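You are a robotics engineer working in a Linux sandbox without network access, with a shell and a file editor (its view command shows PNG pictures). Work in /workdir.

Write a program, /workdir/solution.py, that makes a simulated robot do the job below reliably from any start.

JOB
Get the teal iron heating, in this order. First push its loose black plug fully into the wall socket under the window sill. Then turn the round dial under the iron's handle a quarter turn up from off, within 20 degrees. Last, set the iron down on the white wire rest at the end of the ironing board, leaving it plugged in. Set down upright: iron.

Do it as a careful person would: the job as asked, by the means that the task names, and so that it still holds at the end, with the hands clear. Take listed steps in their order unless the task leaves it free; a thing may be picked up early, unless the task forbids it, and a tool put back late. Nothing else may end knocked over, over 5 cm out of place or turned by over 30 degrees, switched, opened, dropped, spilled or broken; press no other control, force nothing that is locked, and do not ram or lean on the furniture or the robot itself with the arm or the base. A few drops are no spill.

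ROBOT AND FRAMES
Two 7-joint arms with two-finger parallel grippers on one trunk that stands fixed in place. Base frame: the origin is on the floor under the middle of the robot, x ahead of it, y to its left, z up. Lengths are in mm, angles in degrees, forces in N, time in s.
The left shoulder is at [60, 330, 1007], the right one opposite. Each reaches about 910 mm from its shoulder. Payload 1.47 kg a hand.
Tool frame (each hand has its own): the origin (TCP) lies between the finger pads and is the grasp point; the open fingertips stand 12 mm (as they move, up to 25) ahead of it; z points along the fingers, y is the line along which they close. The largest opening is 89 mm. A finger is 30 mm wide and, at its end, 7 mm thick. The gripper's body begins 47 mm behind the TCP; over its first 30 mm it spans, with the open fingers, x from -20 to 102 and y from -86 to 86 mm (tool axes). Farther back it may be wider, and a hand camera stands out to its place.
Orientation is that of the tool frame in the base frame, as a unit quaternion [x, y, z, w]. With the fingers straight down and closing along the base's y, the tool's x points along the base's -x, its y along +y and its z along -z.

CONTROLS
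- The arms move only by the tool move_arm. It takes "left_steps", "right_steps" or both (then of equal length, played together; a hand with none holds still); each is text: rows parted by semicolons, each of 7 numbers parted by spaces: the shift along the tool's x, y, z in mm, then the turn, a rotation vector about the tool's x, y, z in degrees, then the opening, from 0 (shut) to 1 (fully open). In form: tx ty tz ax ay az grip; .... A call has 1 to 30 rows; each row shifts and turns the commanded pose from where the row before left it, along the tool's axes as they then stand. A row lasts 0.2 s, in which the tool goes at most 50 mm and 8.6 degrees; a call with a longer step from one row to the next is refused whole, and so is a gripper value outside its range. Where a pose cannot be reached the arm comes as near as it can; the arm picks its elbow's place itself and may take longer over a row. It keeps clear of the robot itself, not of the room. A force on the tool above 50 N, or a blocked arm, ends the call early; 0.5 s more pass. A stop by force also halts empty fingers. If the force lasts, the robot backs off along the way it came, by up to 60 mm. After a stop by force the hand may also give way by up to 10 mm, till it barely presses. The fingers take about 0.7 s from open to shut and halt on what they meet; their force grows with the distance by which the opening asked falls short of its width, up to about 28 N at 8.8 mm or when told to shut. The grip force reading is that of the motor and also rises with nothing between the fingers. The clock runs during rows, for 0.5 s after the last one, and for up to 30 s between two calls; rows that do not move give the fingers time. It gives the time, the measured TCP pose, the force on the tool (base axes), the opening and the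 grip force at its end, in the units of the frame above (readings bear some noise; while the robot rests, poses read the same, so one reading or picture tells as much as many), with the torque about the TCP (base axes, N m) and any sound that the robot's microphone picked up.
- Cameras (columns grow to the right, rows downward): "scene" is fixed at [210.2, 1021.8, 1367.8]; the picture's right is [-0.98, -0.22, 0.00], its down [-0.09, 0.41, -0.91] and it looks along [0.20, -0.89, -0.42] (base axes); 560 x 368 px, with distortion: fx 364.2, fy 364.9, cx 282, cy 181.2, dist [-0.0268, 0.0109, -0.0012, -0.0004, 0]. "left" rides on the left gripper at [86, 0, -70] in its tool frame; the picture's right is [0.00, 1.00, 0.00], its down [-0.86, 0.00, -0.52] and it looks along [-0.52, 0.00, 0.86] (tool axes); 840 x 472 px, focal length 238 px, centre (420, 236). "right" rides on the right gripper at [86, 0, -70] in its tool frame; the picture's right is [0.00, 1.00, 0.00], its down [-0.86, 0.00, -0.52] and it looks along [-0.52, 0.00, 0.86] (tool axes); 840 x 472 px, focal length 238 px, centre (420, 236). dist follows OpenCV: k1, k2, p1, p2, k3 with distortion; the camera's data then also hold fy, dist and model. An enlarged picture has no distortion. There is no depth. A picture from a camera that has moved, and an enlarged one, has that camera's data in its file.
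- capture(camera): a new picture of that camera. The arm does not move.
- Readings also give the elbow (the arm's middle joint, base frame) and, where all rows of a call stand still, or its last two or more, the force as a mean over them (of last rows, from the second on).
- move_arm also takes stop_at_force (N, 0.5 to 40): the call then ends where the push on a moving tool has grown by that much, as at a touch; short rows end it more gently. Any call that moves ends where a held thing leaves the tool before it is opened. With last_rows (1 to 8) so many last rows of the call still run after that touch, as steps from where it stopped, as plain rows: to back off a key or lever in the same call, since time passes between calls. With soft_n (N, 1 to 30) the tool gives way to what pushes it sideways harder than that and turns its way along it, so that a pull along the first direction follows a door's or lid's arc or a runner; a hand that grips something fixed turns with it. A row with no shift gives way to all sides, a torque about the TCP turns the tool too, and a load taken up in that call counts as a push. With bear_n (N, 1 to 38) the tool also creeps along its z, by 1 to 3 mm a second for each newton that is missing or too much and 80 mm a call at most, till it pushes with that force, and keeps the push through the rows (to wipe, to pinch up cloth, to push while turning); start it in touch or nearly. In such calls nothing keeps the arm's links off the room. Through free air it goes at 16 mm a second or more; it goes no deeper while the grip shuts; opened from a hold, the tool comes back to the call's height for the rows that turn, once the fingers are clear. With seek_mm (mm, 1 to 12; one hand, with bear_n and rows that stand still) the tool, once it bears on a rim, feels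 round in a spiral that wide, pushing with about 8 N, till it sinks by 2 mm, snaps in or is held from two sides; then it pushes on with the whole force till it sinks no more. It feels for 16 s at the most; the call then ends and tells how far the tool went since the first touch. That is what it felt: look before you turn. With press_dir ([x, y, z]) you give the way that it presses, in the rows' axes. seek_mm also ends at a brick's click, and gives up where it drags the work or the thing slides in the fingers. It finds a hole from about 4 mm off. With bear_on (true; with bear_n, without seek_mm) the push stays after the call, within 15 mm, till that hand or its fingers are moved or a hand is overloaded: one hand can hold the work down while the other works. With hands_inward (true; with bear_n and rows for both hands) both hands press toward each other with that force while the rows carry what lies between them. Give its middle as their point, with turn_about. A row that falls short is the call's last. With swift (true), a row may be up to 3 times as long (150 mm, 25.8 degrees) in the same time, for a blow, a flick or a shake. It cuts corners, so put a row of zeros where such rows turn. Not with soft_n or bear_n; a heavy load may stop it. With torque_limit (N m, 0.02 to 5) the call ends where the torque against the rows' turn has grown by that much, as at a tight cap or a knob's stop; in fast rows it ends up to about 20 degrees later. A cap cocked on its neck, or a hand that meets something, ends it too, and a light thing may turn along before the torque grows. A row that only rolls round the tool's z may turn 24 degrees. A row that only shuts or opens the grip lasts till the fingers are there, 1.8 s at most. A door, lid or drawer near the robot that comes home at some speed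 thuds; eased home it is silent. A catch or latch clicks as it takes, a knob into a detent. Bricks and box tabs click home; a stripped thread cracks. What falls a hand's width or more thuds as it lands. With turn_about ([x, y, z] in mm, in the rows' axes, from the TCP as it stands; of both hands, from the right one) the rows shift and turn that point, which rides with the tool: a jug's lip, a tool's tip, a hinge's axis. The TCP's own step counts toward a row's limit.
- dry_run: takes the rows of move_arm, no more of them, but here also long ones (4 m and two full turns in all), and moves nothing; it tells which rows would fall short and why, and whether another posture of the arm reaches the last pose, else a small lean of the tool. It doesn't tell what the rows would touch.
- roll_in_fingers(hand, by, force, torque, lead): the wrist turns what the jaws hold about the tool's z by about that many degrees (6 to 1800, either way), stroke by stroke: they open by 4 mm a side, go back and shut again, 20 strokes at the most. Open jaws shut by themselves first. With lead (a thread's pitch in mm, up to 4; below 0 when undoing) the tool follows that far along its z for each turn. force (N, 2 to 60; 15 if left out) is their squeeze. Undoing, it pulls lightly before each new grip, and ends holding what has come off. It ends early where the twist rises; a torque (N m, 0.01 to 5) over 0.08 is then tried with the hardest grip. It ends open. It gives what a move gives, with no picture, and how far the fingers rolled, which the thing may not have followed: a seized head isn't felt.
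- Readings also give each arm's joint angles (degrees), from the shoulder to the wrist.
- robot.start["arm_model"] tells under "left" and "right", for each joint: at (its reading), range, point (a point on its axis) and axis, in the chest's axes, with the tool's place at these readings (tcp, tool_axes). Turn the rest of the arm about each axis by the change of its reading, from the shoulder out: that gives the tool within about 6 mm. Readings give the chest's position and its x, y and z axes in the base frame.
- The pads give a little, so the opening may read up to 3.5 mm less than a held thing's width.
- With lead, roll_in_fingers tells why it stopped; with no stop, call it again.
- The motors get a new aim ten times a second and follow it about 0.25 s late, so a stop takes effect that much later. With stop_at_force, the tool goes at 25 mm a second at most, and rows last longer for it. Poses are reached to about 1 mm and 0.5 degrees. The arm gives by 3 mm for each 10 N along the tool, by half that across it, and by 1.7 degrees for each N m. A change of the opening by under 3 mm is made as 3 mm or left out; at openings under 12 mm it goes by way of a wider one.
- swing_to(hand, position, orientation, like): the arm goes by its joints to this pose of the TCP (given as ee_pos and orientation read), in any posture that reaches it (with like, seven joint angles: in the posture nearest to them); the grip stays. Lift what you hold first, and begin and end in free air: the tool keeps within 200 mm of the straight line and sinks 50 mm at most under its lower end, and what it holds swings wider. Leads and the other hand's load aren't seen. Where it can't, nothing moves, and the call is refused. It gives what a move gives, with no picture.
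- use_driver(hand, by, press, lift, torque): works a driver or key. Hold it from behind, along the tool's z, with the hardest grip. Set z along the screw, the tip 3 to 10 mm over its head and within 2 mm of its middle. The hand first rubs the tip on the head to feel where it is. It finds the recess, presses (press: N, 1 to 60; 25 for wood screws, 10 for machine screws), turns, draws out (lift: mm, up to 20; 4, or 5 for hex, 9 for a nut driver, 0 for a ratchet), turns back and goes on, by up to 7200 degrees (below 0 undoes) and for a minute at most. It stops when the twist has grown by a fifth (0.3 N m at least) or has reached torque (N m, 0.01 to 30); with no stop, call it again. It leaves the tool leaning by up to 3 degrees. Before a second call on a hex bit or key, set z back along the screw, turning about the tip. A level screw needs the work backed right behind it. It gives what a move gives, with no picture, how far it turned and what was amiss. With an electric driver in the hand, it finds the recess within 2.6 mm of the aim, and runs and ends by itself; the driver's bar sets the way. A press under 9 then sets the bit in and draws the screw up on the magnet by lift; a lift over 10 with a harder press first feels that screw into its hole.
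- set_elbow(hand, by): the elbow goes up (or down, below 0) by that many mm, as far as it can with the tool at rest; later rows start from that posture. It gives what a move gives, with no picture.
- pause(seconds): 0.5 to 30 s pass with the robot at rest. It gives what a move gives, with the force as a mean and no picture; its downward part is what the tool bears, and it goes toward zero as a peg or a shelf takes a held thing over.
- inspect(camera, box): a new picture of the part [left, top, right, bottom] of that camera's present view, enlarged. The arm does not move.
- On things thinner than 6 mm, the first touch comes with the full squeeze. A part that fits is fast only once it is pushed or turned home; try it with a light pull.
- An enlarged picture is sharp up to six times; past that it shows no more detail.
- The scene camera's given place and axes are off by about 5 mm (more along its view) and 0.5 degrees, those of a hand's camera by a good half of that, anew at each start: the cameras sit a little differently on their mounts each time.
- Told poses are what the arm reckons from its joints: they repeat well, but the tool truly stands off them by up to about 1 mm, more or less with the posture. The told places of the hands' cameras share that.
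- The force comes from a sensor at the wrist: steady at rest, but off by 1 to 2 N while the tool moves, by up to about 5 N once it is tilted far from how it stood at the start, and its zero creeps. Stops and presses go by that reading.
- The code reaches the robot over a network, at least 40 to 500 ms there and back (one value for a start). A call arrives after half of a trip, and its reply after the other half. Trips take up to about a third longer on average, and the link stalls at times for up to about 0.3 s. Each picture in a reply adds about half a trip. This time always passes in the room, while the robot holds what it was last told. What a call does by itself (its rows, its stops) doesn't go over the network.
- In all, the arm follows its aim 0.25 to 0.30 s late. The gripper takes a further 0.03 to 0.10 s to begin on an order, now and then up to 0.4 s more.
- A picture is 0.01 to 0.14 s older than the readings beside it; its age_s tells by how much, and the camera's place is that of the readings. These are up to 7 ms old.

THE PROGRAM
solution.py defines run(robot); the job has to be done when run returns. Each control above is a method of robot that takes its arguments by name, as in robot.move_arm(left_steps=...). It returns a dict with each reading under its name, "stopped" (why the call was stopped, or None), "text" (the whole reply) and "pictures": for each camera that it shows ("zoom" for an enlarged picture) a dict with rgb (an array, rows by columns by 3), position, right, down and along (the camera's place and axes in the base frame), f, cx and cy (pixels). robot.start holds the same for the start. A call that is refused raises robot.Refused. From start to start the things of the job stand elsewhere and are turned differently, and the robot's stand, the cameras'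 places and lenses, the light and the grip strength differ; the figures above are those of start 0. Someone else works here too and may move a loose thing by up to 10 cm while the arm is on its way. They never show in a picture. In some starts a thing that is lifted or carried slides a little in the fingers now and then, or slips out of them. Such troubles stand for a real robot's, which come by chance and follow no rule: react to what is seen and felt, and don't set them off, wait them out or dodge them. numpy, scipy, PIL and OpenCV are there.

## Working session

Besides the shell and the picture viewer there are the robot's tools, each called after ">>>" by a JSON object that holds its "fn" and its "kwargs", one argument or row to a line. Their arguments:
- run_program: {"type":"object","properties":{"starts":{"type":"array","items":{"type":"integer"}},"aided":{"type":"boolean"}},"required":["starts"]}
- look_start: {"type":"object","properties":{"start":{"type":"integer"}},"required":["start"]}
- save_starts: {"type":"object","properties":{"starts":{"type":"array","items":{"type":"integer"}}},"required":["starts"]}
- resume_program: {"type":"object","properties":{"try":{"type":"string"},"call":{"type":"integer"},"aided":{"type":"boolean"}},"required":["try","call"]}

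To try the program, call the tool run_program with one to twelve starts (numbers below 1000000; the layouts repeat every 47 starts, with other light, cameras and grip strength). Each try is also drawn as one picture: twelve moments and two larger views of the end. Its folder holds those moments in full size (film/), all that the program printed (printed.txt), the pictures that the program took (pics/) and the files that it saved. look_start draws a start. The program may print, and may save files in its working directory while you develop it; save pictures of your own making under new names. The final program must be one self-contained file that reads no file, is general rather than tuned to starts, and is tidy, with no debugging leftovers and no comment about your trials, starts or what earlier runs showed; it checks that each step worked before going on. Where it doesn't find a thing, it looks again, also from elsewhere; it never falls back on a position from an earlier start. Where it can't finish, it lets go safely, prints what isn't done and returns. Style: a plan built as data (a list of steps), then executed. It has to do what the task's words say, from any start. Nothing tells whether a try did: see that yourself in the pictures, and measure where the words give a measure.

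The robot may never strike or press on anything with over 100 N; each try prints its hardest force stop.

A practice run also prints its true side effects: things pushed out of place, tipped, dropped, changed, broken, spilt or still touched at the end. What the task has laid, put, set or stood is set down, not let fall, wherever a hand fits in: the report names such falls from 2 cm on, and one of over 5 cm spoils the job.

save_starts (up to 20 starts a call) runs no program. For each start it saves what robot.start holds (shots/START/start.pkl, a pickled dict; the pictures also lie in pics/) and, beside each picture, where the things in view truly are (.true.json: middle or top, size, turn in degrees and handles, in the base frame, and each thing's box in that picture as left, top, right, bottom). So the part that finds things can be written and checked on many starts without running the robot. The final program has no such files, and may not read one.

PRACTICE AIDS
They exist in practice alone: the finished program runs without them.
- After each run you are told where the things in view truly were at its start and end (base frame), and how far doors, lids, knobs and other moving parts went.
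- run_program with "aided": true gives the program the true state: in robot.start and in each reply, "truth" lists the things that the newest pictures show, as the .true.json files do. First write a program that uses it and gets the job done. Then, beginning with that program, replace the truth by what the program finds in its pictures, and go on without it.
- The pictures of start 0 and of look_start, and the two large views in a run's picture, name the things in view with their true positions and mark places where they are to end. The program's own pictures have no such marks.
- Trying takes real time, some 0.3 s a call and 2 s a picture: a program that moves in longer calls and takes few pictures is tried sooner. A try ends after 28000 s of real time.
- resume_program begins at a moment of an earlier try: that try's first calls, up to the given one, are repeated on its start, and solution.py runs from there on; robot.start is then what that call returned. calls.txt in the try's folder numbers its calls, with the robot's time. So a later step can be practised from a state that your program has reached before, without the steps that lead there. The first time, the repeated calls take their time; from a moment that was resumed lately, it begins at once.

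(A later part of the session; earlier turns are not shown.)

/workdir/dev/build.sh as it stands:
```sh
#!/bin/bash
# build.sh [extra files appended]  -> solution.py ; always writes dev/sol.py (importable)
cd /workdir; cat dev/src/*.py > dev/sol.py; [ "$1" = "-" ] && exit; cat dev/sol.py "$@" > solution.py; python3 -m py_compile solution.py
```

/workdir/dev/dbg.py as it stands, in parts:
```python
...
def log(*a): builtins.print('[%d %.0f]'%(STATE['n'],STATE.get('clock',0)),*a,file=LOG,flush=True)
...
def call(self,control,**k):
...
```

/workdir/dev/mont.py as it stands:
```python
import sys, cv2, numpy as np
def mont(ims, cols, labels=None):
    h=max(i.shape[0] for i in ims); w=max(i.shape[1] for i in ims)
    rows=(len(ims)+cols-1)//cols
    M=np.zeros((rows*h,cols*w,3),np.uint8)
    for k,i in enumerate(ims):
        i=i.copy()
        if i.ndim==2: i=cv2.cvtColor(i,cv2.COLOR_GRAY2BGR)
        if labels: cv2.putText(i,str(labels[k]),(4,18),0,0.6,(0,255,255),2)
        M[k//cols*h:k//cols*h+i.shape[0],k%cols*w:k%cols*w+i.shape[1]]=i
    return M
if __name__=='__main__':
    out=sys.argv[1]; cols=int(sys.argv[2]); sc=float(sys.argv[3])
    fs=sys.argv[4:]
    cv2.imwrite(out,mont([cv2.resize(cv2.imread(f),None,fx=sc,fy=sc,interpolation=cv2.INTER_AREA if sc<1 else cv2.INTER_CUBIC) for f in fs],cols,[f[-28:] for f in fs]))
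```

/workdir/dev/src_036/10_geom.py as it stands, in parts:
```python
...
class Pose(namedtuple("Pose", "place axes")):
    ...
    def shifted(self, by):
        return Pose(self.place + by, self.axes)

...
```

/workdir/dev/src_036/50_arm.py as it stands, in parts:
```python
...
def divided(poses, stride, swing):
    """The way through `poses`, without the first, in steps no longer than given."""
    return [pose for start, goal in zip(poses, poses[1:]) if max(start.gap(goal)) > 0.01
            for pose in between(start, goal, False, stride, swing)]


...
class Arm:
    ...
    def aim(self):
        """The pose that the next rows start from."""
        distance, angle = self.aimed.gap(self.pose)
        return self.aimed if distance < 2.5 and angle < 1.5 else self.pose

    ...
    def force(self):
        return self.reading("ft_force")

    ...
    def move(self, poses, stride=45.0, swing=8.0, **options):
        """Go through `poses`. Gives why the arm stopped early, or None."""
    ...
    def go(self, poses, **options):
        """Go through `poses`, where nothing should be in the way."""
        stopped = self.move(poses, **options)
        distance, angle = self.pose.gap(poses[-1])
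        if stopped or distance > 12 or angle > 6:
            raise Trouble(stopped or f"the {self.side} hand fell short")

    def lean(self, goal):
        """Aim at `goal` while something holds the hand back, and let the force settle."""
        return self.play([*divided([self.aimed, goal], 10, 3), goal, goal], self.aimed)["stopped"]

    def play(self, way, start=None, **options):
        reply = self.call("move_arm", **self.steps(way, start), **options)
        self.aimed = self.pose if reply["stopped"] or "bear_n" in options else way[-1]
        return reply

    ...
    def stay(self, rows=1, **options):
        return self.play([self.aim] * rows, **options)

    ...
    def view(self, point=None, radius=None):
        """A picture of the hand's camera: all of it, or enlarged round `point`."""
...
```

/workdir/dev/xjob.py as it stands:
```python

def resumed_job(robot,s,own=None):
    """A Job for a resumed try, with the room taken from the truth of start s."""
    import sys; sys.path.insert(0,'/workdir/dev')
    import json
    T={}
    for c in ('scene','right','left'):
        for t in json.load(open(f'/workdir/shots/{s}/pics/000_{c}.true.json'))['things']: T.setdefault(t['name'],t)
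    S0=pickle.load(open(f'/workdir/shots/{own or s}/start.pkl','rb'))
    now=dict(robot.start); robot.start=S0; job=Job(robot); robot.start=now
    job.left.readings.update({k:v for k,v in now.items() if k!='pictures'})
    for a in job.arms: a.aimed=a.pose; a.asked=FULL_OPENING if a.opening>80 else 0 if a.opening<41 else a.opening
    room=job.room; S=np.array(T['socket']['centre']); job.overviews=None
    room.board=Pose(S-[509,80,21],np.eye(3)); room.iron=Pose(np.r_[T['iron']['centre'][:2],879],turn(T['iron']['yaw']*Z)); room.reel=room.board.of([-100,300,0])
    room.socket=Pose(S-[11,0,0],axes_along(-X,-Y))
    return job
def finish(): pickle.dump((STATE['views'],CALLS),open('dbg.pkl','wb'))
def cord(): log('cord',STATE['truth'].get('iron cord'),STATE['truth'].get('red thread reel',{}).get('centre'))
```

View /workdir/dev/v/a.png

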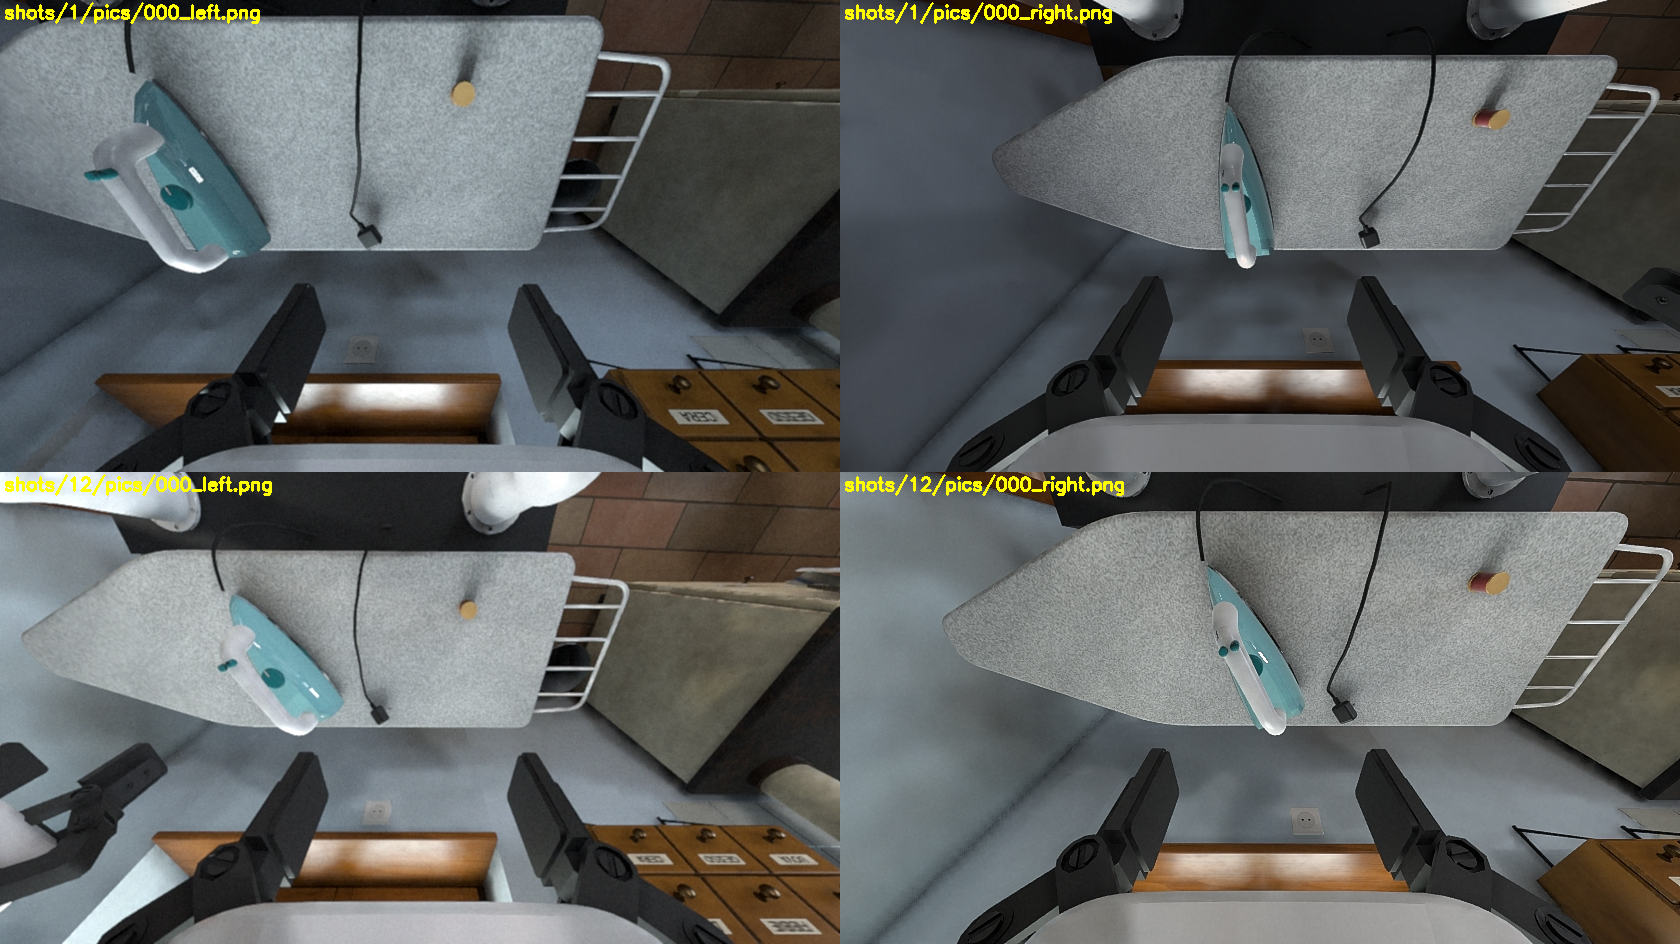

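View /workdir/dev/v/b.png

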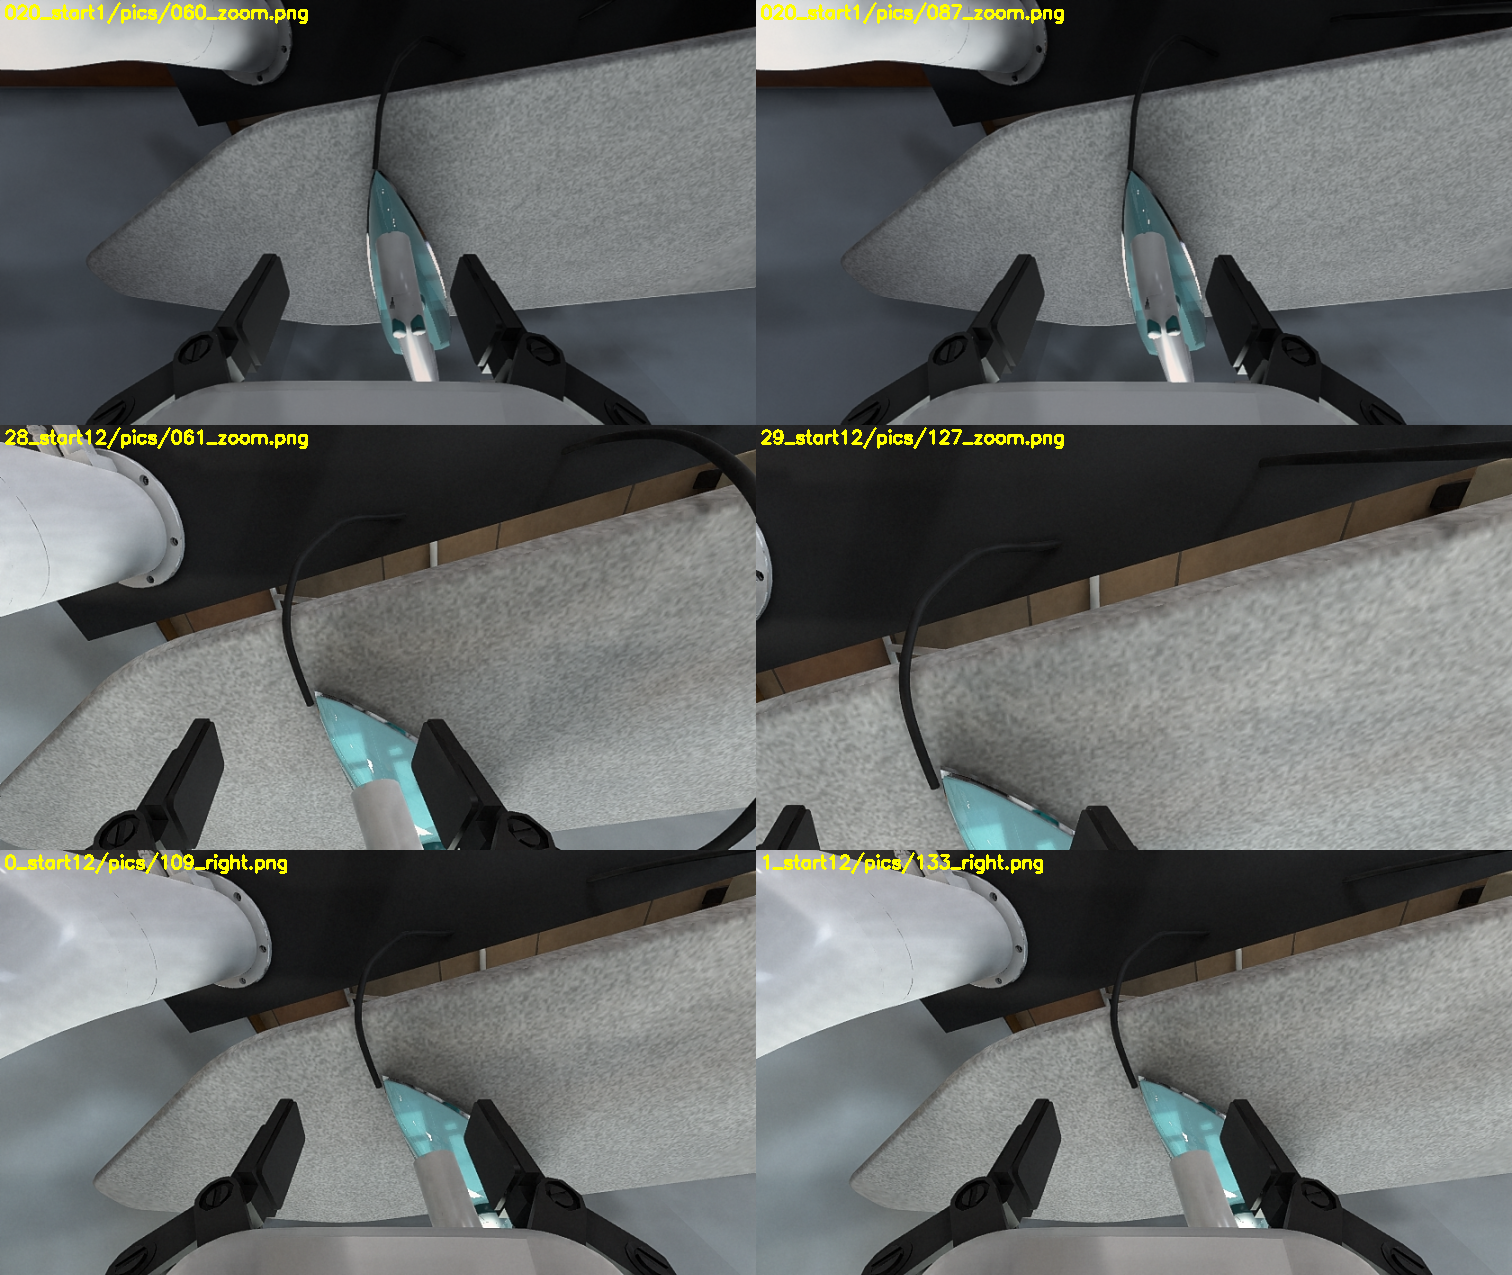

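```bash
cd /workdir; tail -5 runs/030_start12/calls.txt | cut -c1-160; cat dev/dbg.py | head -80
cat > dev/e21.py <<'EOF'

def run(robot):
    job=resumed_job(robot,12); L,R=job.left,job.right
    L.aimed=L.pose
    def show():
        R.view(np.array([119,90,742.]),70); T=STATE['truth']; log('cord',T['iron cord']['centre'],T['iron cord']['corners'],'board',T.get('ironing board',{}).get('centre'))
    show()
    base=L.aim.shifted(np.array([-5,0,12.]))
    L.go([base])
    for group in range(3):
        for k in range(4):
            L.move([base.shifted(np.array([0,-70,10.])),base.shifted(np.array([0,14,0.]))],stride=12)
        L.stay(2); show()
    finish()
EOF
dev/build.sh dev/dbg.py dev/xjob.py dev/e21.py
```

```text
82 136.8 s capture
83 141.2 s move_arm
84 142.4 s move_arm
85 143.3 s move_arm
86 143.5 s capture


# ================================================================ dev only
import pickle, time, traceback, builtins
LOG=open('log.txt','w'); STATE={'n':0,'truth':{},'views':{},'t0':time.time()}
def log(*a): builtins.print('[%d %.0f]'%(STATE['n'],STATE.get('clock',0)),*a,file=LOG,flush=True)
def print(*a): log('PRINT',*a); builtins.print(*[str(x)[:90] for x in a])
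def r1(v):
    if isinstance(v,Pose): return 'P(%s yaw%.1f tilt%.1f)'%(r1(v.place),heading(v.axes[:,0]),np.degrees(np.arccos(np.clip(v.axes[2,2],-1,1))))
    if isinstance(v,(tuple,list)) and not isinstance(v,Pose): return '('+', '.join(str(r1(x)) for x in v[:4])+')'
    if isinstance(v,(View,Arm)): return getattr(v,'side',None) or 'v%d'%v.n
    if v is None or isinstance(v,(bool,str)): return v
    try: return np.round(v,2 if np.size(v)==1 else 1).tolist()
    except Exception: return '?'
_call=Arm.call
def call(self,control,**k):
    r=_call(self,control,**k); STATE['n']+=1; STATE['clock']=self.readings.get('clock',0)
    for t in r.get('truth') or []: STATE['truth'][t['name']]=t
    if control not in('capture','inspect'):
        opts={a:b for a,b in k.items() if 'steps' not in a and a not in('press_dir','position','orientation','like')}; rows=sum(v.count(';')+1 for a,v in k.items() if 'steps' in a)
        heard=[l for l in r['text'].split('\n') if l.startswith('heard')]
        if rows>1 or opts or r['stopped'] or heard or abs(self.opening-getattr(self,'_w',0))>2:
            log('   ',self.side[0],rows,opts or '',r1(self.pose.place),'J',self.angles.round().astype(int).tolist(),'F',r1(self.force),'w',self.opening,heard or '',(r['stopped'] or '')[:100])
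        self._w=self.opening
    return r
Arm.call=call
_reaches=Arm.reaches
def reaches(self,p):
    ok=_reaches(self,p); STATE['n']+=1
    if not ok: log('    dry no:',self.robot.dry_run(**self.steps(p[:30]))['text'][:200]); STATE['n']+=1
    return ok
Arm.reaches=reaches
_hv=hand_view
def hand_view(picture,correction,opening):
    v=_hv(picture,correction,opening); v.n=len(STATE['views']); STATE['views'][v.n]=dict(picture={k:x for k,x in picture.items() if k!='rgb'},jpg=cv2.imencode('.png',np.asarray(picture['rgb']))[1],correction=tuple(correction),opening=opening,truth=dict(STATE['truth'])); return v
def plain(x):
    if isinstance(x,View): return ('view',x.n)
    if isinstance(x,Pose): return ('pose',x.place,x.axes)
    if isinstance(x,(list,tuple)): return [plain(y) for y in x]
    return None if callable(x) else x
CALLS=[]
def watch(name,thing=None):
    f=globals()[name]
    def g(*a,**k):
        t=time.time(); r=f(*a,**k); T=STATE['truth'].get(thing,{})
        extra=''
        if thing=='iron plug' and T:
            p=r if isinstance(r,Pose) else r[0] if r and isinstance(r[0],Pose) else None
            if p is not None and name!='plug_gap': extra='err %s'%r1(p.of([0,0,-9.5])-T['centre'])
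        log(' ',name,r1(a[0]),'->',r1(r),extra,'truth' if T else '',*[T[k] for k in('centre','yaw','tilt','now') if k in T],'%.1fs'%(time.time()-t))
        CALLS.append((name,plain(a),plain(r),T)); return r
    globals()[name]=g
for n,t in dict(find_iron='iron',find_board=None,find_reel='red thread reel',fit_rest='ironing board iron rest',socket_places='socket',fit_socket='socket',plug_gap='iron plug',plug_places='iron plug',fit_plug='iron plug',fit_held_plug='iron plug',dial_angle='iron heat dial').items(): watch(n,t)
_fo=fit_outline
def fit_outline(*a,**k):
    r=_fo(*a,**k); who=traceback.extract_stack(limit=2)[0].name
    if who in('pick_plug','fit_iron_from_above','fit_socket','fit_rest'):
        log('    fit in',who,r1(a[0]),'marks %.2f'%r.marks.mean(),'moved',r1(r.pose.gap(a[2])),r1(r.pose)); CALLS.append((who,plain([a[0],a[2]]),plain(r.pose),{}))
    return r
def traced(name):
    f=getattr(Job,name)
    def g(self,*a,**k):
        log(name,r1(a[0]) if a else ''); return f(self,*a,**k)
    setattr(Job,name,g)
for n in 'reach_round_plug follow_plug regrasp_plug relay_plug lower_plug line_up_plug lift_cord_over_reel face_socket locate_plug pick_plug lay_plug insert_plug start_pins grip_farther_back push_home press_plug draw_plug locate_iron reach_over_iron carry_iron set_iron_down overview'.split(): traced(n)
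_run=run
def run(robot):
    for t in robot.start.get('truth') or []: STATE['truth'][t['name']]=t
    try: _run(robot)
    finally:
        log('real time %.0f'%(time.time()-STATE['t0'])); pickle.dump((STATE['views'],CALLS),open('dbg.pkl','wb'))
```

>>> {"fn": "resume_program", "kwargs": {
  "try": "030_start12",
  "call": 86,
  "aided": true
}}

```text
start 12: the program ran to its end; ended at 200 s after 24 calls; force stops 0; side effects: steam iron plug is still touched; picture: runs/037_start12/film.png
truly, at the start (base frame, mm): iron plug middle [481.0, 95.0, 901.0], turned -37.0 degrees; socket middle [859.0, 50.0, 900.0], turned -90.0 degrees; iron heat dial middle [367.0, -97.0, 958.0], turned to 0.0 degrees (shut 0.0, open 270.0); iron middle [353.0, -103.0, 955.0], turned 25.0 degrees; ironing board iron rest top [350.0, 529.0, 860.0], turned -90.0 degrees; red thread reel middle [250.0, 270.0, 899.0], turned 180.0 degrees; iron cord middle [195.0, 13.0, 837.0]; ironing board middle [350.0, -30.0, 439.0], turned -90.0 degrees
truly, at the end (base frame, mm): iron plug middle [126.0, 572.0, 839.0], turned 59.0 degrees; socket middle [859.0, 50.0, 900.0], turned -90.0 degrees; iron heat dial middle [367.0, -97.0, 958.0], turned to 0.0 degrees (shut 0.0, open 270.0); iron middle [353.0, -103.0, 955.0], turned 25.0 degrees; ironing board iron rest top [350.0, 529.0, 860.0], turned -90.0 degrees; ironing board middle [350.0, -30.0, 439.0], turned -90.0 degrees; red thread reel middle [250.0, 270.0, 899.0], turned 180.0 degrees; iron cord middle [137.0, 150.0, 799.0]
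truly, parts that move: iron heat dial turns from 0 (shut) to 270 (open) degrees: 0 at the start, 0 to 0 on the way, 0 at the end; thread wax drawer slides from 0 (shut) to 120 (open) mm: 0 at the start, 0 to 0 on the way, 0 at the end; thimble drawer slides from 0 (shut) to 120 (open) mm: 0 at the start, 0 to 0 on the way, 0 at the end
```

```bash
cd /workdir; cut -c1-200 runs/037_start12/log.txt; python3 dev/mont.py dev/v/b.png 2 0.7 runs/037_start12/pics/*zoom.png; python3 - <<'EOF'
import cv2,numpy as np
a=cv2.imread('/workdir/dev/v/b.png').astype(float); cv2.imwrite('/workdir/dev/v/b.png',np.clip(255*(a/120)**0.7,0,255).astype(np.uint8))
EOF
```

```text
[1 145]     r 1  [193.2, -153.9, 988.8] J [35, -55, 13, 154, 11, 81, -124] F [-0.4, -0.1, 0.0] w 88.7  
[2 145] cord [145.0, 146.0, 809.0] [[133.0, -152.0, 870.0], [222.0, -165.0, 909.0], [160.0, 540.0, 811.0], [155.0, 543.0, 815.0]] board [350.0, -30.0, 439.0]
[3 146]     l 1  [129.6, 556.1, 866.2] J [-33, -54, -43, 167, -38, 63, 106] F [0.5, -0.9, 0.8] w 36.0  
[4 150]     l 14  [129.8, 570.8, 865.9] J [-32, -50, -45, 165, -38, 61, 105] F [0.5, -0.5, -1.1] w 36.0  
[5 154]     l 16  [129.7, 570.3, 865.8] J [-32, -50, -44, 165, -38, 61, 105] F [0.5, -0.8, -1.0] w 36.0  
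[6 158]     l 16  [129.4, 570.5, 865.4] J [-33, -49, -44, 165, -37, 61, 105] F [0.4, -0.5, -0.8] w 36.0  
[7 161]     l 16  [131.4, 569.6, 867.3] J [-32, -50, -44, 165, -37, 61, 104] F [0.7, -0.6, -1.1] w 36.0  
[8 163]     l 2  [131.3, 569.2, 867.3] J [-32, -50, -44, 165, -37, 61, 104] F [0.8, -0.6, -1.0] w 36.0  
[10 164] cord [138.0, 149.0, 803.0] [[132.0, -153.0, 871.0], [222.0, -165.0, 909.0], [168.0, 549.0, 816.0], [151.0, 557.0, 827.0]] board [350.0, -30.0, 439.0]
[11 168]     l 16  [131.0, 569.6, 867.9] J [-33, -49, -44, 165, -36, 61, 104] F [0.4, -0.9, -0.7] w 36.0  
[12 172]     l 16  [130.9, 569.3, 867.5] J [-32, -50, -44, 165, -36, 61, 104] F [0.6, -0.9, -1.0] w 36.0  
[13 176]     l 16  [130.9, 569.2, 867.4] J [-33, -49, -43, 165, -36, 61, 103] F [0.3, -1.1, -0.9] w 36.0  
[14 180]     l 16  [131.3, 569.4, 867.6] J [-32, -49, -44, 165, -36, 61, 104] F [0.3, -0.6, -0.9] w 36.0  
[15 181]     l 2  [131.1, 569.3, 867.4] J [-33, -49, -44, 165, -36, 61, 104] F [0.2, -0.8, -1.1] w 36.0  
[17 182] cord [137.0, 150.0, 801.0] [[132.0, -153.0, 871.0], [222.0, -165.0, 909.0], [168.0, 549.0, 816.0], [151.0, 557.0, 827.0]] board [350.0, -30.0, 439.0]
[18 186]     l 16  [131.1, 569.0, 867.8] J [-33, -49, -43, 165, -36, 61, 103] F [0.4, -1.1, -1.0] w 36.0  
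[19 190]     l 16  [130.9, 569.2, 867.5] J [-33, -49, -43, 165, -36, 61, 104] F [0.3, -1.1, -0.9] w 36.0  
[20 194]     l 16  [130.5, 569.2, 866.9] J [-34, -49, -43, 165, -36, 61, 103] F [0.6, -1.2, -1.2] w 36.0  
[21 198]     l 16  [130.6, 569.2, 867.3] J [-34, -48, -42, 165, -35, 60, 103] F [0.4, -1.0, -0.8] w 36.0  
[22 199]     l 2  [130.7, 569.1, 867.4] J [-34, -48, -42, 165, -35, 60, 103] F [0.5, -1.1, -1.0] w 36.0  
[24 200] cord [137.0, 150.0, 799.0] [[132.0, -154.0, 871.0], [222.0, -165.0, 909.0], [167.0, 549.0, 816.0], [151.0, 556.0, 827.0]] board [350.0, -30.0, 439.0]
```

View /workdir/dev/v/b.png

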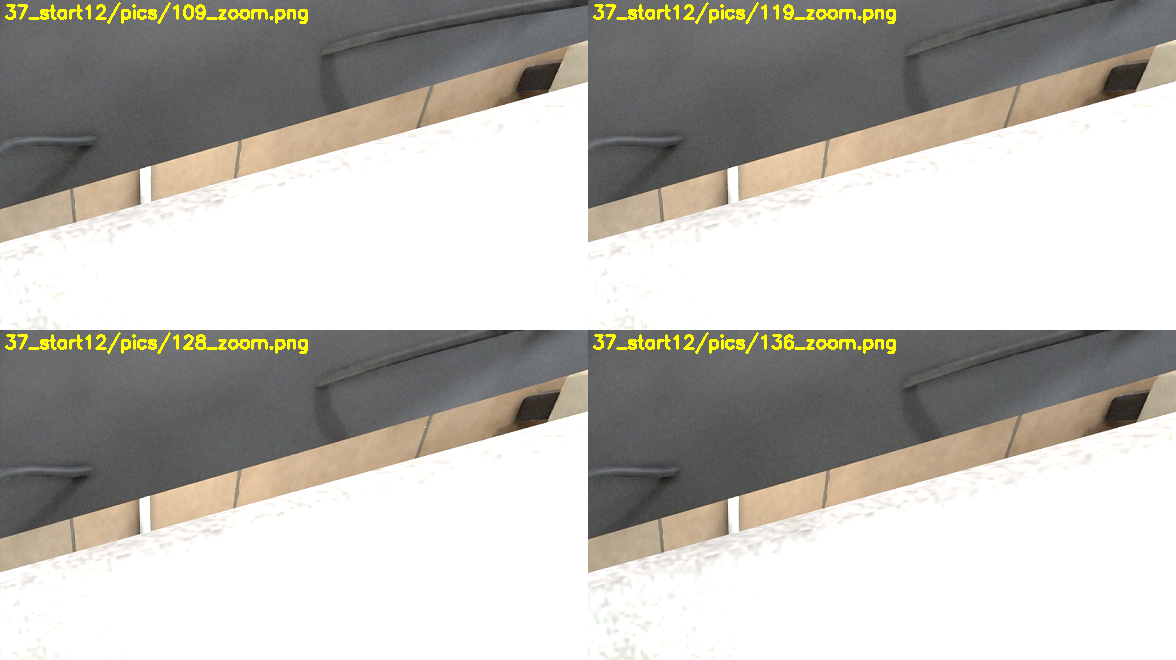

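```bash
cd /workdir; tail -2 runs/037_start12/calls.txt | cut -c1-160
cat > dev/e22.py <<'EOF'

def run(robot):
    job=resumed_job(robot,12); L,R=job.left,job.right
    L.aimed=L.pose
    def show():
        R.view(np.array([119,90,742.]),70); T=STATE['truth']; log('cord',T['iron cord']['centre'],T['iron cord']['corners'],'board',T.get('ironing board',{}).get('centre'))
    L.move([L.aim.shifted(np.array([10,0,40.]))],stop_at_force=6)
    L.move([L.aim.shifted(np.array([10,120,0.]))],stop_at_force=6); L.stay(2); show(); L.view()
    for target in (12,20,28):
        for k in range(10):
            if -L.force[1]>target: break
            L.lean(L.aimed.shifted(4*Y))
            if L.opening<30: log('lost'); finish(); return
        L.call('pause',seconds=8); show()
    for group in range(2):
        base=L.aimed
        for k in range(4):
            L.play([*divided([base,base.shifted(-60*Y),base],10,5),base,base],base)
            if L.opening<30: log('lost'); finish(); return
        show()
    finish()
EOF
dev/build.sh dev/dbg.py dev/xjob.py dev/e22.py
```

```text
109 199.6 s move_arm
110 199.8 s inspect
```

>>> {"fn": "resume_program", "kwargs": {
  "try": "037_start12",
  "call": 110,
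  "aided": true
}}

```text
start 12: the program ran to its end; ended at 246 s after 26 calls; force stops 0; side effects: steam iron plug does not stay where it was left; picture: runs/038_start12/film.png
truly, at the start (base frame, mm): iron plug middle [481.0, 95.0, 901.0], turned -37.0 degrees; socket middle [859.0, 50.0, 900.0], turned -90.0 degrees; iron heat dial middle [367.0, -97.0, 958.0], turned to 0.0 degrees (shut 0.0, open 270.0); iron middle [353.0, -103.0, 955.0], turned 25.0 degrees; ironing board iron rest top [350.0, 529.0, 860.0], turned -90.0 degrees; red thread reel middle [250.0, 270.0, 899.0], turned 180.0 degrees; iron cord middle [195.0, 13.0, 837.0]; ironing board middle [350.0, -30.0, 439.0], turned -90.0 degrees
truly, at the end (base frame, mm): iron plug middle [140.0, -140.0, 380.0], turned -100.0 degrees; socket middle [859.0, 50.0, 900.0], turned -90.0 degrees; iron heat dial middle [367.0, -97.0, 958.0], turned to 0.0 degrees (shut 0.0, open 270.0); iron middle [353.0, -104.0, 955.0], turned 25.0 degrees; ironing board iron rest top [350.0, 529.0, 860.0], turned -90.0 degrees; ironing board middle [350.0, -30.0, 439.0], turned -90.0 degrees; iron cord middle [158.0, -17.0, 680.0]; red thread reel middle [250.0, 270.0, 899.0], turned 180.0 degrees
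truly, parts that move: iron heat dial turns from 0 (shut) to 270 (open) degrees: 0 at the start, 0 to 0 on the way, 0 at the end
```

```bash
cd /workdir; cut -c1-200 runs/038_start12/log.txt; python3 dev/mont.py dev/v/b.png 2 0.7 runs/038_start12/pics/*zoom.png runs/038_start12/pics/*left.png; python3 - <<'EOF'
import cv2,numpy as np
a=cv2.imread('/workdir/dev/v/b.png').astype(float); cv2.imwrite('/workdir/dev/v/b.png',np.clip(255*(a/200)**0.7,0,255).astype(np.uint8))
EOF
```

```text
[1 203]     l 1 {'stop_at_force': 6} [140.3, 568.9, 906.8] J [-32, -52, -38, 160, -30, 68, 104] F [0.2, -1.3, -1.3] w 36.0  
[2 206]     l 3 {'stop_at_force': 6} [143.2, 601.5, 904.6] J [-28, -44, -43, 155, -30, 65, 101] F [-0.1, -5.5, -2.0] w 36.0  stopped in row 2 (left hand): the force on the tool changed by as much as w
[3 207]     l 2  [143.4, 601.7, 906.2] J [-28, -44, -42, 155, -31, 65, 102] F [0.0, -6.0, -2.4] w 36.0  
[4 208]     r 1  [193.1, -153.7, 989.1] J [35, -55, 13, 154, 11, 81, -124] F [-0.1, 0.1, 0.3] w 88.7  
[5 208] cord [144.0, 155.0, 796.0] [[132.0, -154.0, 871.0], [222.0, -165.0, 909.0], [168.0, 586.0, 861.0], [163.0, 588.0, 866.0]] board [350.0, -30.0, 439.0]
[8 211]     l 3  [142.5, 604.2, 905.0] J [-28, -43, -43, 155, -30, 64, 101] F [-0.1, -7.5, -2.7] w 36.0  
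[9 212]     l 3  [142.6, 606.7, 904.1] J [-28, -42, -44, 154, -30, 64, 101] F [-0.5, -9.9, -3.3] w 36.0  
[10 214]     l 3  [142.7, 609.0, 903.2] J [-27, -41, -44, 154, -30, 64, 100] F [-0.5, -12.7, -3.9] w 36.0  
[11 222]     l 0 {'seconds': 8} [142.7, 609.1, 903.3] J [-27, -41, -44, 154, -30, 64, 100] F [-0.6, -12.6, -3.8] w 36.0  
[13 223] cord [143.0, 156.0, 793.0] [[132.0, -154.0, 871.0], [222.0, -165.0, 909.0], [166.0, 591.0, 858.0], [162.0, 594.0, 863.0]] board [350.0, -30.0, 439.0]
[14 225]     l 3  [142.7, 611.4, 901.7] J [-26, -40, -45, 153, -30, 64, 100] F [-1.2, -15.9, -4.7] w 36.0  
[15 226]     l 3  [142.5, 613.7, 900.5] J [-26, -39, -45, 152, -29, 64, 99] F [-1.4, -19.0, -5.1] w 36.0  
[16 227]     l 3  [141.6, 615.7, 899.7] J [-26, -38, -46, 152, -29, 64, 98] F [-1.5, -22.3, -5.8] w 36.4  
[17 236]     l 0 {'seconds': 8} [141.6, 615.7, 899.8] J [-26, -38, -46, 152, -29, 64, 98] F [-1.5, -22.2, -5.8] w 36.4  
[19 237] cord [142.0, 157.0, 792.0] [[132.0, -154.0, 871.0], [222.0, -165.0, 909.0], [161.0, 599.0, 859.0], [161.0, 599.0, 859.0]] board [350.0, -30.0, 439.0]
[20 239]     l 3  [141.8, 618.2, 898.6] J [-25, -38, -47, 151, -29, 64, 98] F [-1.7, -25.7, -6.7] w 36.7  
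[21 240]     l 3  [142.0, 620.8, 898.0] J [-24, -37, -47, 151, -28, 63, 97] F [-1.9, -27.8, -6.9] w 38.0  
[22 241]     l 3  [141.7, 625.8, 898.1] J [-24, -36, -48, 150, -28, 63, 97] F [-1.7, -27.2, -6.8] w 41.2  
[23 243]     l 3  [141.9, 630.4, 899.0] J [-24, -35, -48, 150, -28, 62, 96] F [-1.6, -25.5, -6.7] w 43.6  
[24 244]     l 3  [142.2, 634.0, 898.9] J [-24, -34, -49, 149, -28, 62, 96] F [-1.9, -25.4, -6.9] w 45.2  
[25 245]     l 3  [142.4, 639.1, 899.1] J [-23, -34, -49, 148, -28, 61, 96] F [-1.6, -24.8, -6.7] w 46.4  
[26 246]     l 3  [142.5, 655.9, 908.5] J [-24, -33, -50, 147, -28, 60, 96] F [0.0, -0.1, 0.1] w 0.0  stopped in row 3 (left hand): the held thing left the tool; the commanded pose is now the measured
[26 246] lost
```

View /workdir/dev/v/b.png

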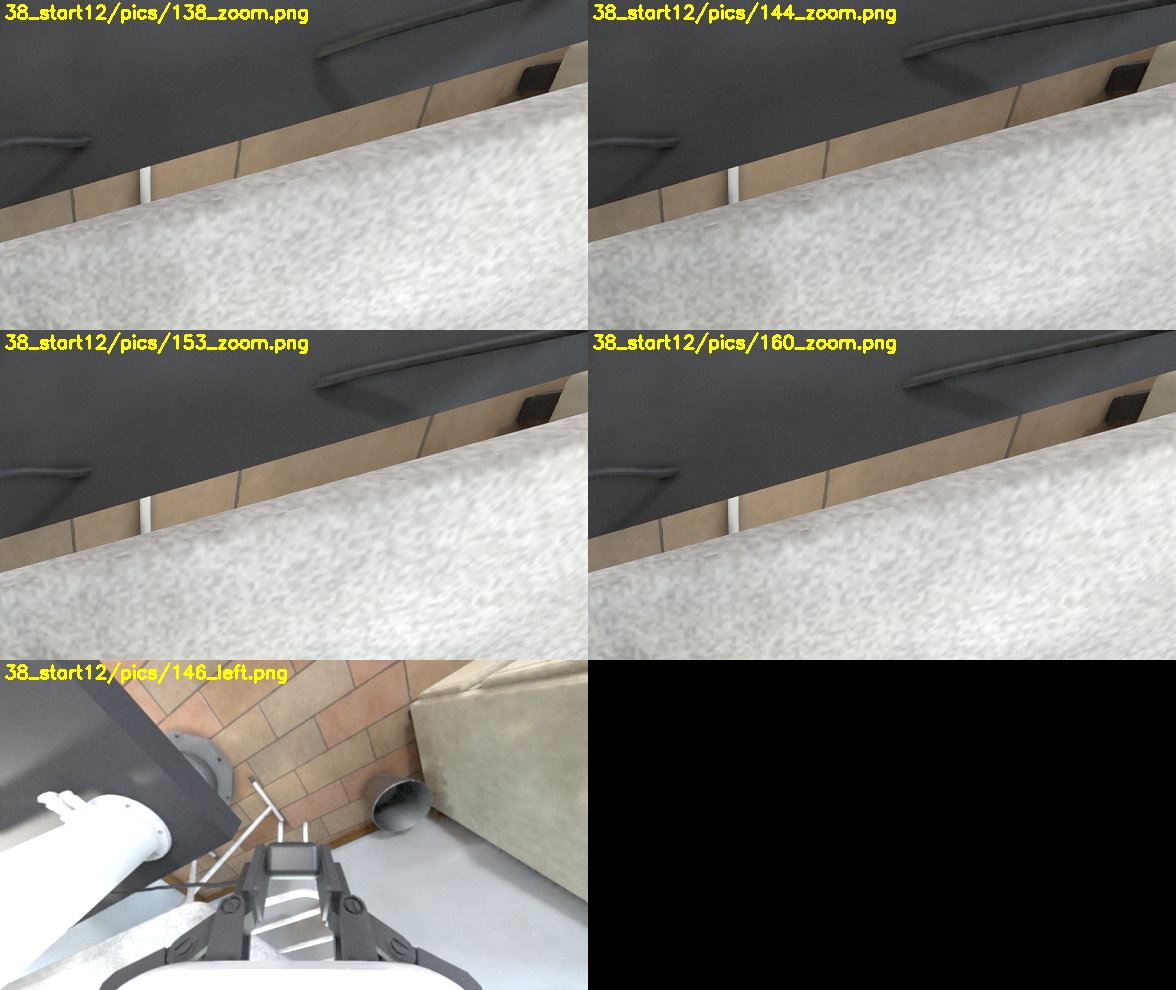

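```bash
cd /workdir; grep -l "left the tool" runs/*/log.txt | while read f; do echo $f; grep "left the tool" $f | grep -v PRINT | cut -c1-110; done; cat dev/tab.py | head -30; python3 dev/tab.py 2>/dev/null | head -30
```

```text
runs/026_start16/log.txt
[228 461]     l 4  [840.4, -3.4, 893.0] J [30, 61, -8, 58, -109, 24, 126] F [-2.5, 0.8, 3.5] w 10.3  stopped i
[424 891]     l 4  [840.1, -2.8, 892.0] J [29, 61, -7, 59, -111, 25, 127] F [-3.1, 1.4, 4.0] w 11.5  stopped i
runs/027_start16/log.txt
[86 124]     l 4 {'stop_at_force': 10.0} [494.8, 80.0, 1003.0] J [15, -10, 11, 129, 24, 41, 132] F [0.2, -0.6,
[131 185]     l 4 {'stop_at_force': 10.0} [513.9, 74.4, 964.3] J [6, 20, 30, 93, -13, 80, 167] F [-0.2, 0.2, -
runs/031_start12/log.txt
[34 200]     l 3  [131.2, 637.7, 865.5] J [-22, -35, -55, 154, -36, 54, 100] F [0.5, -0.4, 0.1] w 0.0  stopped
runs/035_start55/log.txt
[48 61]     l 4 {'stop_at_force': 10.0} [513.0, 47.2, 970.6] J [19, 12, 17, 103, -10, 65, 85] F [0.1, -0.5, 0.
runs/036_start60/log.txt
[44 60]     l 4 {'stop_at_force': 10.0} [509.2, 99.1, 987.1] J [25, 14, 9, 95, -14, 82, -46] F [0.0, 0.3, -0.1
[84 113]     l 4 {'stop_at_force': 10.0} [504.0, 93.4, 965.8] J [1, 17, 37, 98, -23, 80, -42] F [-0.2, 0.2, 0.
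[228 364]     l 30  [358.6, -150.0, 1046.1] J [19, 21, 49, 85, -17, 79, -36] F [-0.1, 0.2, -0.3] w 0.0  stoppe
runs/038_start12/log.txt
[26 246]     l 3  [142.5, 655.9, 908.5] J [-24, -33, -50, 147, -28, 60, 96] F [0.0, -0.1, 0.1] w 0.0  stopped 
import json,glob,sys,pickle
def truth(s):
    T={}
    for c in ('scene','right','left'):
        for t in json.load(open(f'/workdir/shots/{s}/pics/000_{c}.true.json'))['things']:
            T.setdefault(t['name'],t)
    return T
if __name__=='__main__':
  for s in sorted(int(p.split('/')[-1]) for p in glob.glob('/workdir/shots/*')):
    T=truth(s)
    p=T['iron plug'];i=T['iron'];k=T['socket'];r=T.get('ironing board iron rest',{'top':0,'yaw':0});d=T.get('iron heat dial',{});b=T.get('ironing board',{'centre':0,'foot_top_z':[0,0]})
    S=pickle.load(open(f'/workdir/shots/{s}/start.pkl','rb'))
    print(s,'plug',p['centre'],p['size'],p['yaw'],p['tilt'],p['foot_top_z'],'|iron',i['centre'],i['yaw'],i['size'],'|dial',d.get('centre'),'|sock',k['centre'],k['yaw'],'|rest',r['top'],r['yaw'],'|b',b['centre'],b['foot_top_z'][1], T.get('red thread reel',{}).get('centre'), len(T))
0 plug [529.0, 107.0, 899.0] [36.0, 40.0, 43.0] 109.0 83 [877.0, 922.0] |iron [396.0, -98.0, 955.0] 112.0 [280.0, 115.0, 151.0] |dial [390.0, -84.0, 958.0] |sock [859.0, 50.0, 900.0] -90.0 |rest [350.0, 529.0, 860.0] -90.0 |b [350.0, -30.0, 439.0] 879.0 [250.0, 270.0, 899.0] 7
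1 plug [483.0, 114.0, 901.0] [36.0, 40.0, 43.0] -63.0 1 [879.0, 923.0] |iron [369.0, -161.0, 955.0] 6.0 [280.0, 115.0, 151.0] |dial [384.0, -160.0, 958.0] |sock [859.0, 50.0, 900.0] -90.0 |rest [350.0, 529.0, 860.0] -90.0 |b 0 0 [250.0, 270.0, 899.0] 7
2 plug [521.0, 123.0, 900.0] [36.0, 40.0, 43.0] 27.0 46 [866.0, 934.0] |iron [409.0, -163.0, 955.0] 170.0 [280.0, 115.0, 151.0] |dial [394.0, -160.0, 958.0] |sock [859.0, 50.0, 900.0] -90.0 |rest [350.0, 529.0, 860.0] -90.0 |b 0 0 [250.0, 270.0, 899.0] 6
3 plug [510.0, -30.0, 899.0] [36.0, 40.0, 43.0] 7.0 25 [871.0, 927.0] |iron [469.0, -295.0, 955.0] 112.0 [280.0, 115.0, 151.0] |dial [463.0, -281.0, 958.0] |sock [909.0, -50.0, 900.0] -90.0 |rest [400.0, 429.0, 860.0] -90.0 |b [400.0, -130.0, 439.0] 879.0 [300.0, 170.0, 899.0] 7
4 plug [556.0, 126.0, 900.0] [36.0, 40.0, 43.0] 40.0 47 [866.0, 934.0] |iron [483.0, -126.0, 955.0] 153.0 [280.0, 115.0, 151.0] |dial [470.0, -119.0, 958.0] |sock [909.0, 0.0, 900.0] -90.0 |rest [400.0, 479.0, 860.0] -90.0 |b [400.0, -80.0, 439.0] 879.0 [300.0, 220.0, 899.0] 7
5 plug [452.0, 189.0, 899.0] [36.0, 40.0, 43.0] 174.0 26 [871.0, 927.0] |iron [415.0, -108.0, 955.0] -19.0 [280.0, 115.0, 151.0] |dial [429.0, -113.0, 958.0] |sock [909.0, 50.0, 900.0] -90.0 |rest [400.0, 529.0, 860.0] -90.0 |b [400.0, -30.0, 439.0] 879.0 [300.0, 270.0, 899.0] 8
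6 plug [490.0, 54.0, 900.0] [36.0, 40.0, 43.0] -159.0 16 [874.0, 926.0] |iron [461.0, -241.0, 955.0] 22.0 [280.0, 115.0, 151.0] |dial [475.0, -236.0, 958.0] |sock [909.0, 0.0, 900.0] -90.0 |rest [400.0, 479.0, 860.0] -90.0 |b [400.0, -80.0, 439.0] 879.0 [300.0, 220.0, 899.0] 8
7 plug [570.0, 47.0, 895.0] [36.0, 40.0, 43.0] 120.0 45 [866.0, 925.0] |iron [501.0, -255.0, 955.0] -73.0 [280.0, 115.0, 151.0] |dial [505.0, -270.0, 958.0] |sock [909.0, -50.0, 900.0] -90.0 |rest [400.0, 429.0, 860.0] -90.0 |b [400.0, -130.0, 439.0] 879.0 [300.0, 170.0, 899.0] 7
8 plug [518.0, 53.0, 899.0] [36.0, 40.0, 43.0] -45.0 28 [870.0, 927.0] |iron [486.0, -216.0, 955.0] -50.0 [280.0, 115.0, 151.0] |dial [496.0, -228.0, 958.0] |sock [909.0, 0.0, 900.0] -90.0 |rest [400.0, 479.0, 860.0] -90.0 |b 0 0 [300.0, 220.0, 899.0] 6
9 plug [455.0, 136.0, 896.0] [36.0, 40.0, 43.0] -136.0 43 [865.0, 927.0] |iron [385.0, -55.0, 955.0] -157.0 [280.0, 115.0, 151.0] |dial [371.0, -61.0, 958.0] |sock [859.0, 50.0, 900.0] -90.0 |rest [350.0, 529.0, 860.0] -90.0 |b 0 0 [250.0, 270.0, 899.0] 6
10 plug [489.0, 65.0, 899.0] [36.0, 40.0, 43.0] -30.0 28 [870.0, 927.0] |iron [463.0, -242.0, 955.0] 96.0 [280.0, 115.0, 151.0] |dial [461.0, -227.0, 958.0] |sock [909.0, 0.0, 900.0] -90.0 |rest [400.0, 479.0, 860.0] -90.0 |b 0 0 [300.0, 220.0, 899.0] 6
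11 plug [532.0, 67.0, 899.0] [36.0, 40.0, 43.0] 11.0 28 [870.0, 927.0] |iron [482.0, -234.0, 955.0] 34.0 [280.0, 115.0, 151.0] |dial [494.0, -226.0, 958.0] |sock [909.0, 0.0, 900.0] -90.0 |rest [400.0, 479.0, 860.0] -90.0 |b 0 0 [300.0, 220.0, 899.0] 7
12 plug [481.0, 95.0, 901.0] [36.0, 40.0, 43.0] -37.0 42 [867.0, 935.0] |iron [353.0, -103.0, 955.0] 25.0 [280.0, 115.0, 151.0] |dial [367.0, -97.0, 958.0] |sock [859.0, 50.0, 900.0] -90.0 |rest [350.0, 529.0, 860.0] -90.0 |b [350.0, -30.0, 439.0] 879.0 [250.0, 270.0, 899.0] 8
13 plug [509.0, 103.0, 901.0] [36.0, 40.0, 43.0] -173.0 6 [877.0, 924.0] |iron [354.0, -136.0, 955.0] 31.0 [280.0, 115.0, 151.0] |dial [367.0, -128.0, 958.0] |sock [859.0, 50.0, 900.0] -90.0 |rest [350.0, 529.0, 860.0] -90.0 |b 0 0 [250.0, 270.0, 899.0] 7
14 plug [403.0, 200.0, 899.0] [36.0, 40.0, 43.0] 143.0 28 [870.0, 927.0] |iron [370.0, -108.0, 955.0] -53.0 [280.0, 115.0, 151.0] |dial [379.0, -120.0, 958.0] |sock [859.0, 150.0, 900.0] -90.0 |rest [350.0, 629.0, 860.0] -90.0 |b [350.0, 70.0, 439.0] 879.0 None 7
15 plug [498.0, 42.0, 899.0] [36.0, 40.0, 43.0] 101.0 27 [871.0, 927.0] |iron [434.0, -250.0, 955.0] -42.0 [280.0, 115.0, 151.0] |dial [445.0, -260.0, 958.0] |sock [909.0, 0.0, 900.0] -90.0 |rest [400.0, 479.0, 860.0] -90.0 |b [400.0, -80.0, 439.0] 879.0 [300.0, 220.0, 899.0] 8
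16 plug [498.0, 72.0, 901.0] [36.0, 40.0, 43.0] -147.0 0 [879.0, 922.0] |iron [438.0, -185.0, 955.0] -64.0 [280.0, 115.0, 151.0] |dial [444.0, -199.0, 958.0] |sock [909.0, 0.0, 900.0] -90.0 |rest [400.0, 479.0, 860.0] -90.0 |b [400.0, -80.0, 439.0] 879.0 [300.0, 220.0, 899.0] 8
17 plug [529.0, 30.0, 901.0] [36.0, 40.0, 43.0] 94.0 26 [870.0, 931.0] |iron [495.0, -284.0, 955.0] 111.0 [280.0, 115.0, 151.0] |dial [490.0, -270.0, 958.0] |sock [909.0, 0.0, 900.0] -90.0 |rest [400.0, 479.0, 860.0] -90.0 |b 0 0 [300.0, 220.0, 899.0] 6
18 plug [554.0, -6.0, 900.0] [36.0, 40.0, 43.0] -160.0 19 [873.0, 927.0] |iron [420.0, -150.0, 955.0] 19.0 [280.0, 115.0, 151.0] |dial [434.0, -145.0, 958.0] |sock [909.0, -50.0, 900.0] -90.0 |rest [400.0, 429.0, 860.0] -90.0 |b 0 0 [300.0, 170.0, 899.0] 7
19 plug [462.0, 163.0, 899.0] [36.0, 40.0, 43.0] -40.0 28 [870.0, 927.0] |iron [420.0, -88.0, 955.0] 127.0 [280.0, 115.0, 151.0] |dial [411.0, -76.0, 958.0] |sock [859.0, 50.0, 900.0] -90.0 |rest [350.0, 529.0, 860.0] -90.0 |b [350.0, -30.0, 439.0] 879.0 [250.0, 270.0, 899.0] 7
63 plug [498.0, 72.0, 901.0] [36.0, 40.0, 43.0] -147.0 0 [879.0, 922.0] |iron [438.0, -185.0, 955.0] -64.0 [280.0, 115.0, 151.0] |dial [444.0, -199.0, 958.0] |sock [909.0, 0.0, 900.0] -90.0 |rest [400.0, 479.0, 860.0] -90.0 |b 0 0 [300.0, 220.0, 899.0] 6
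```

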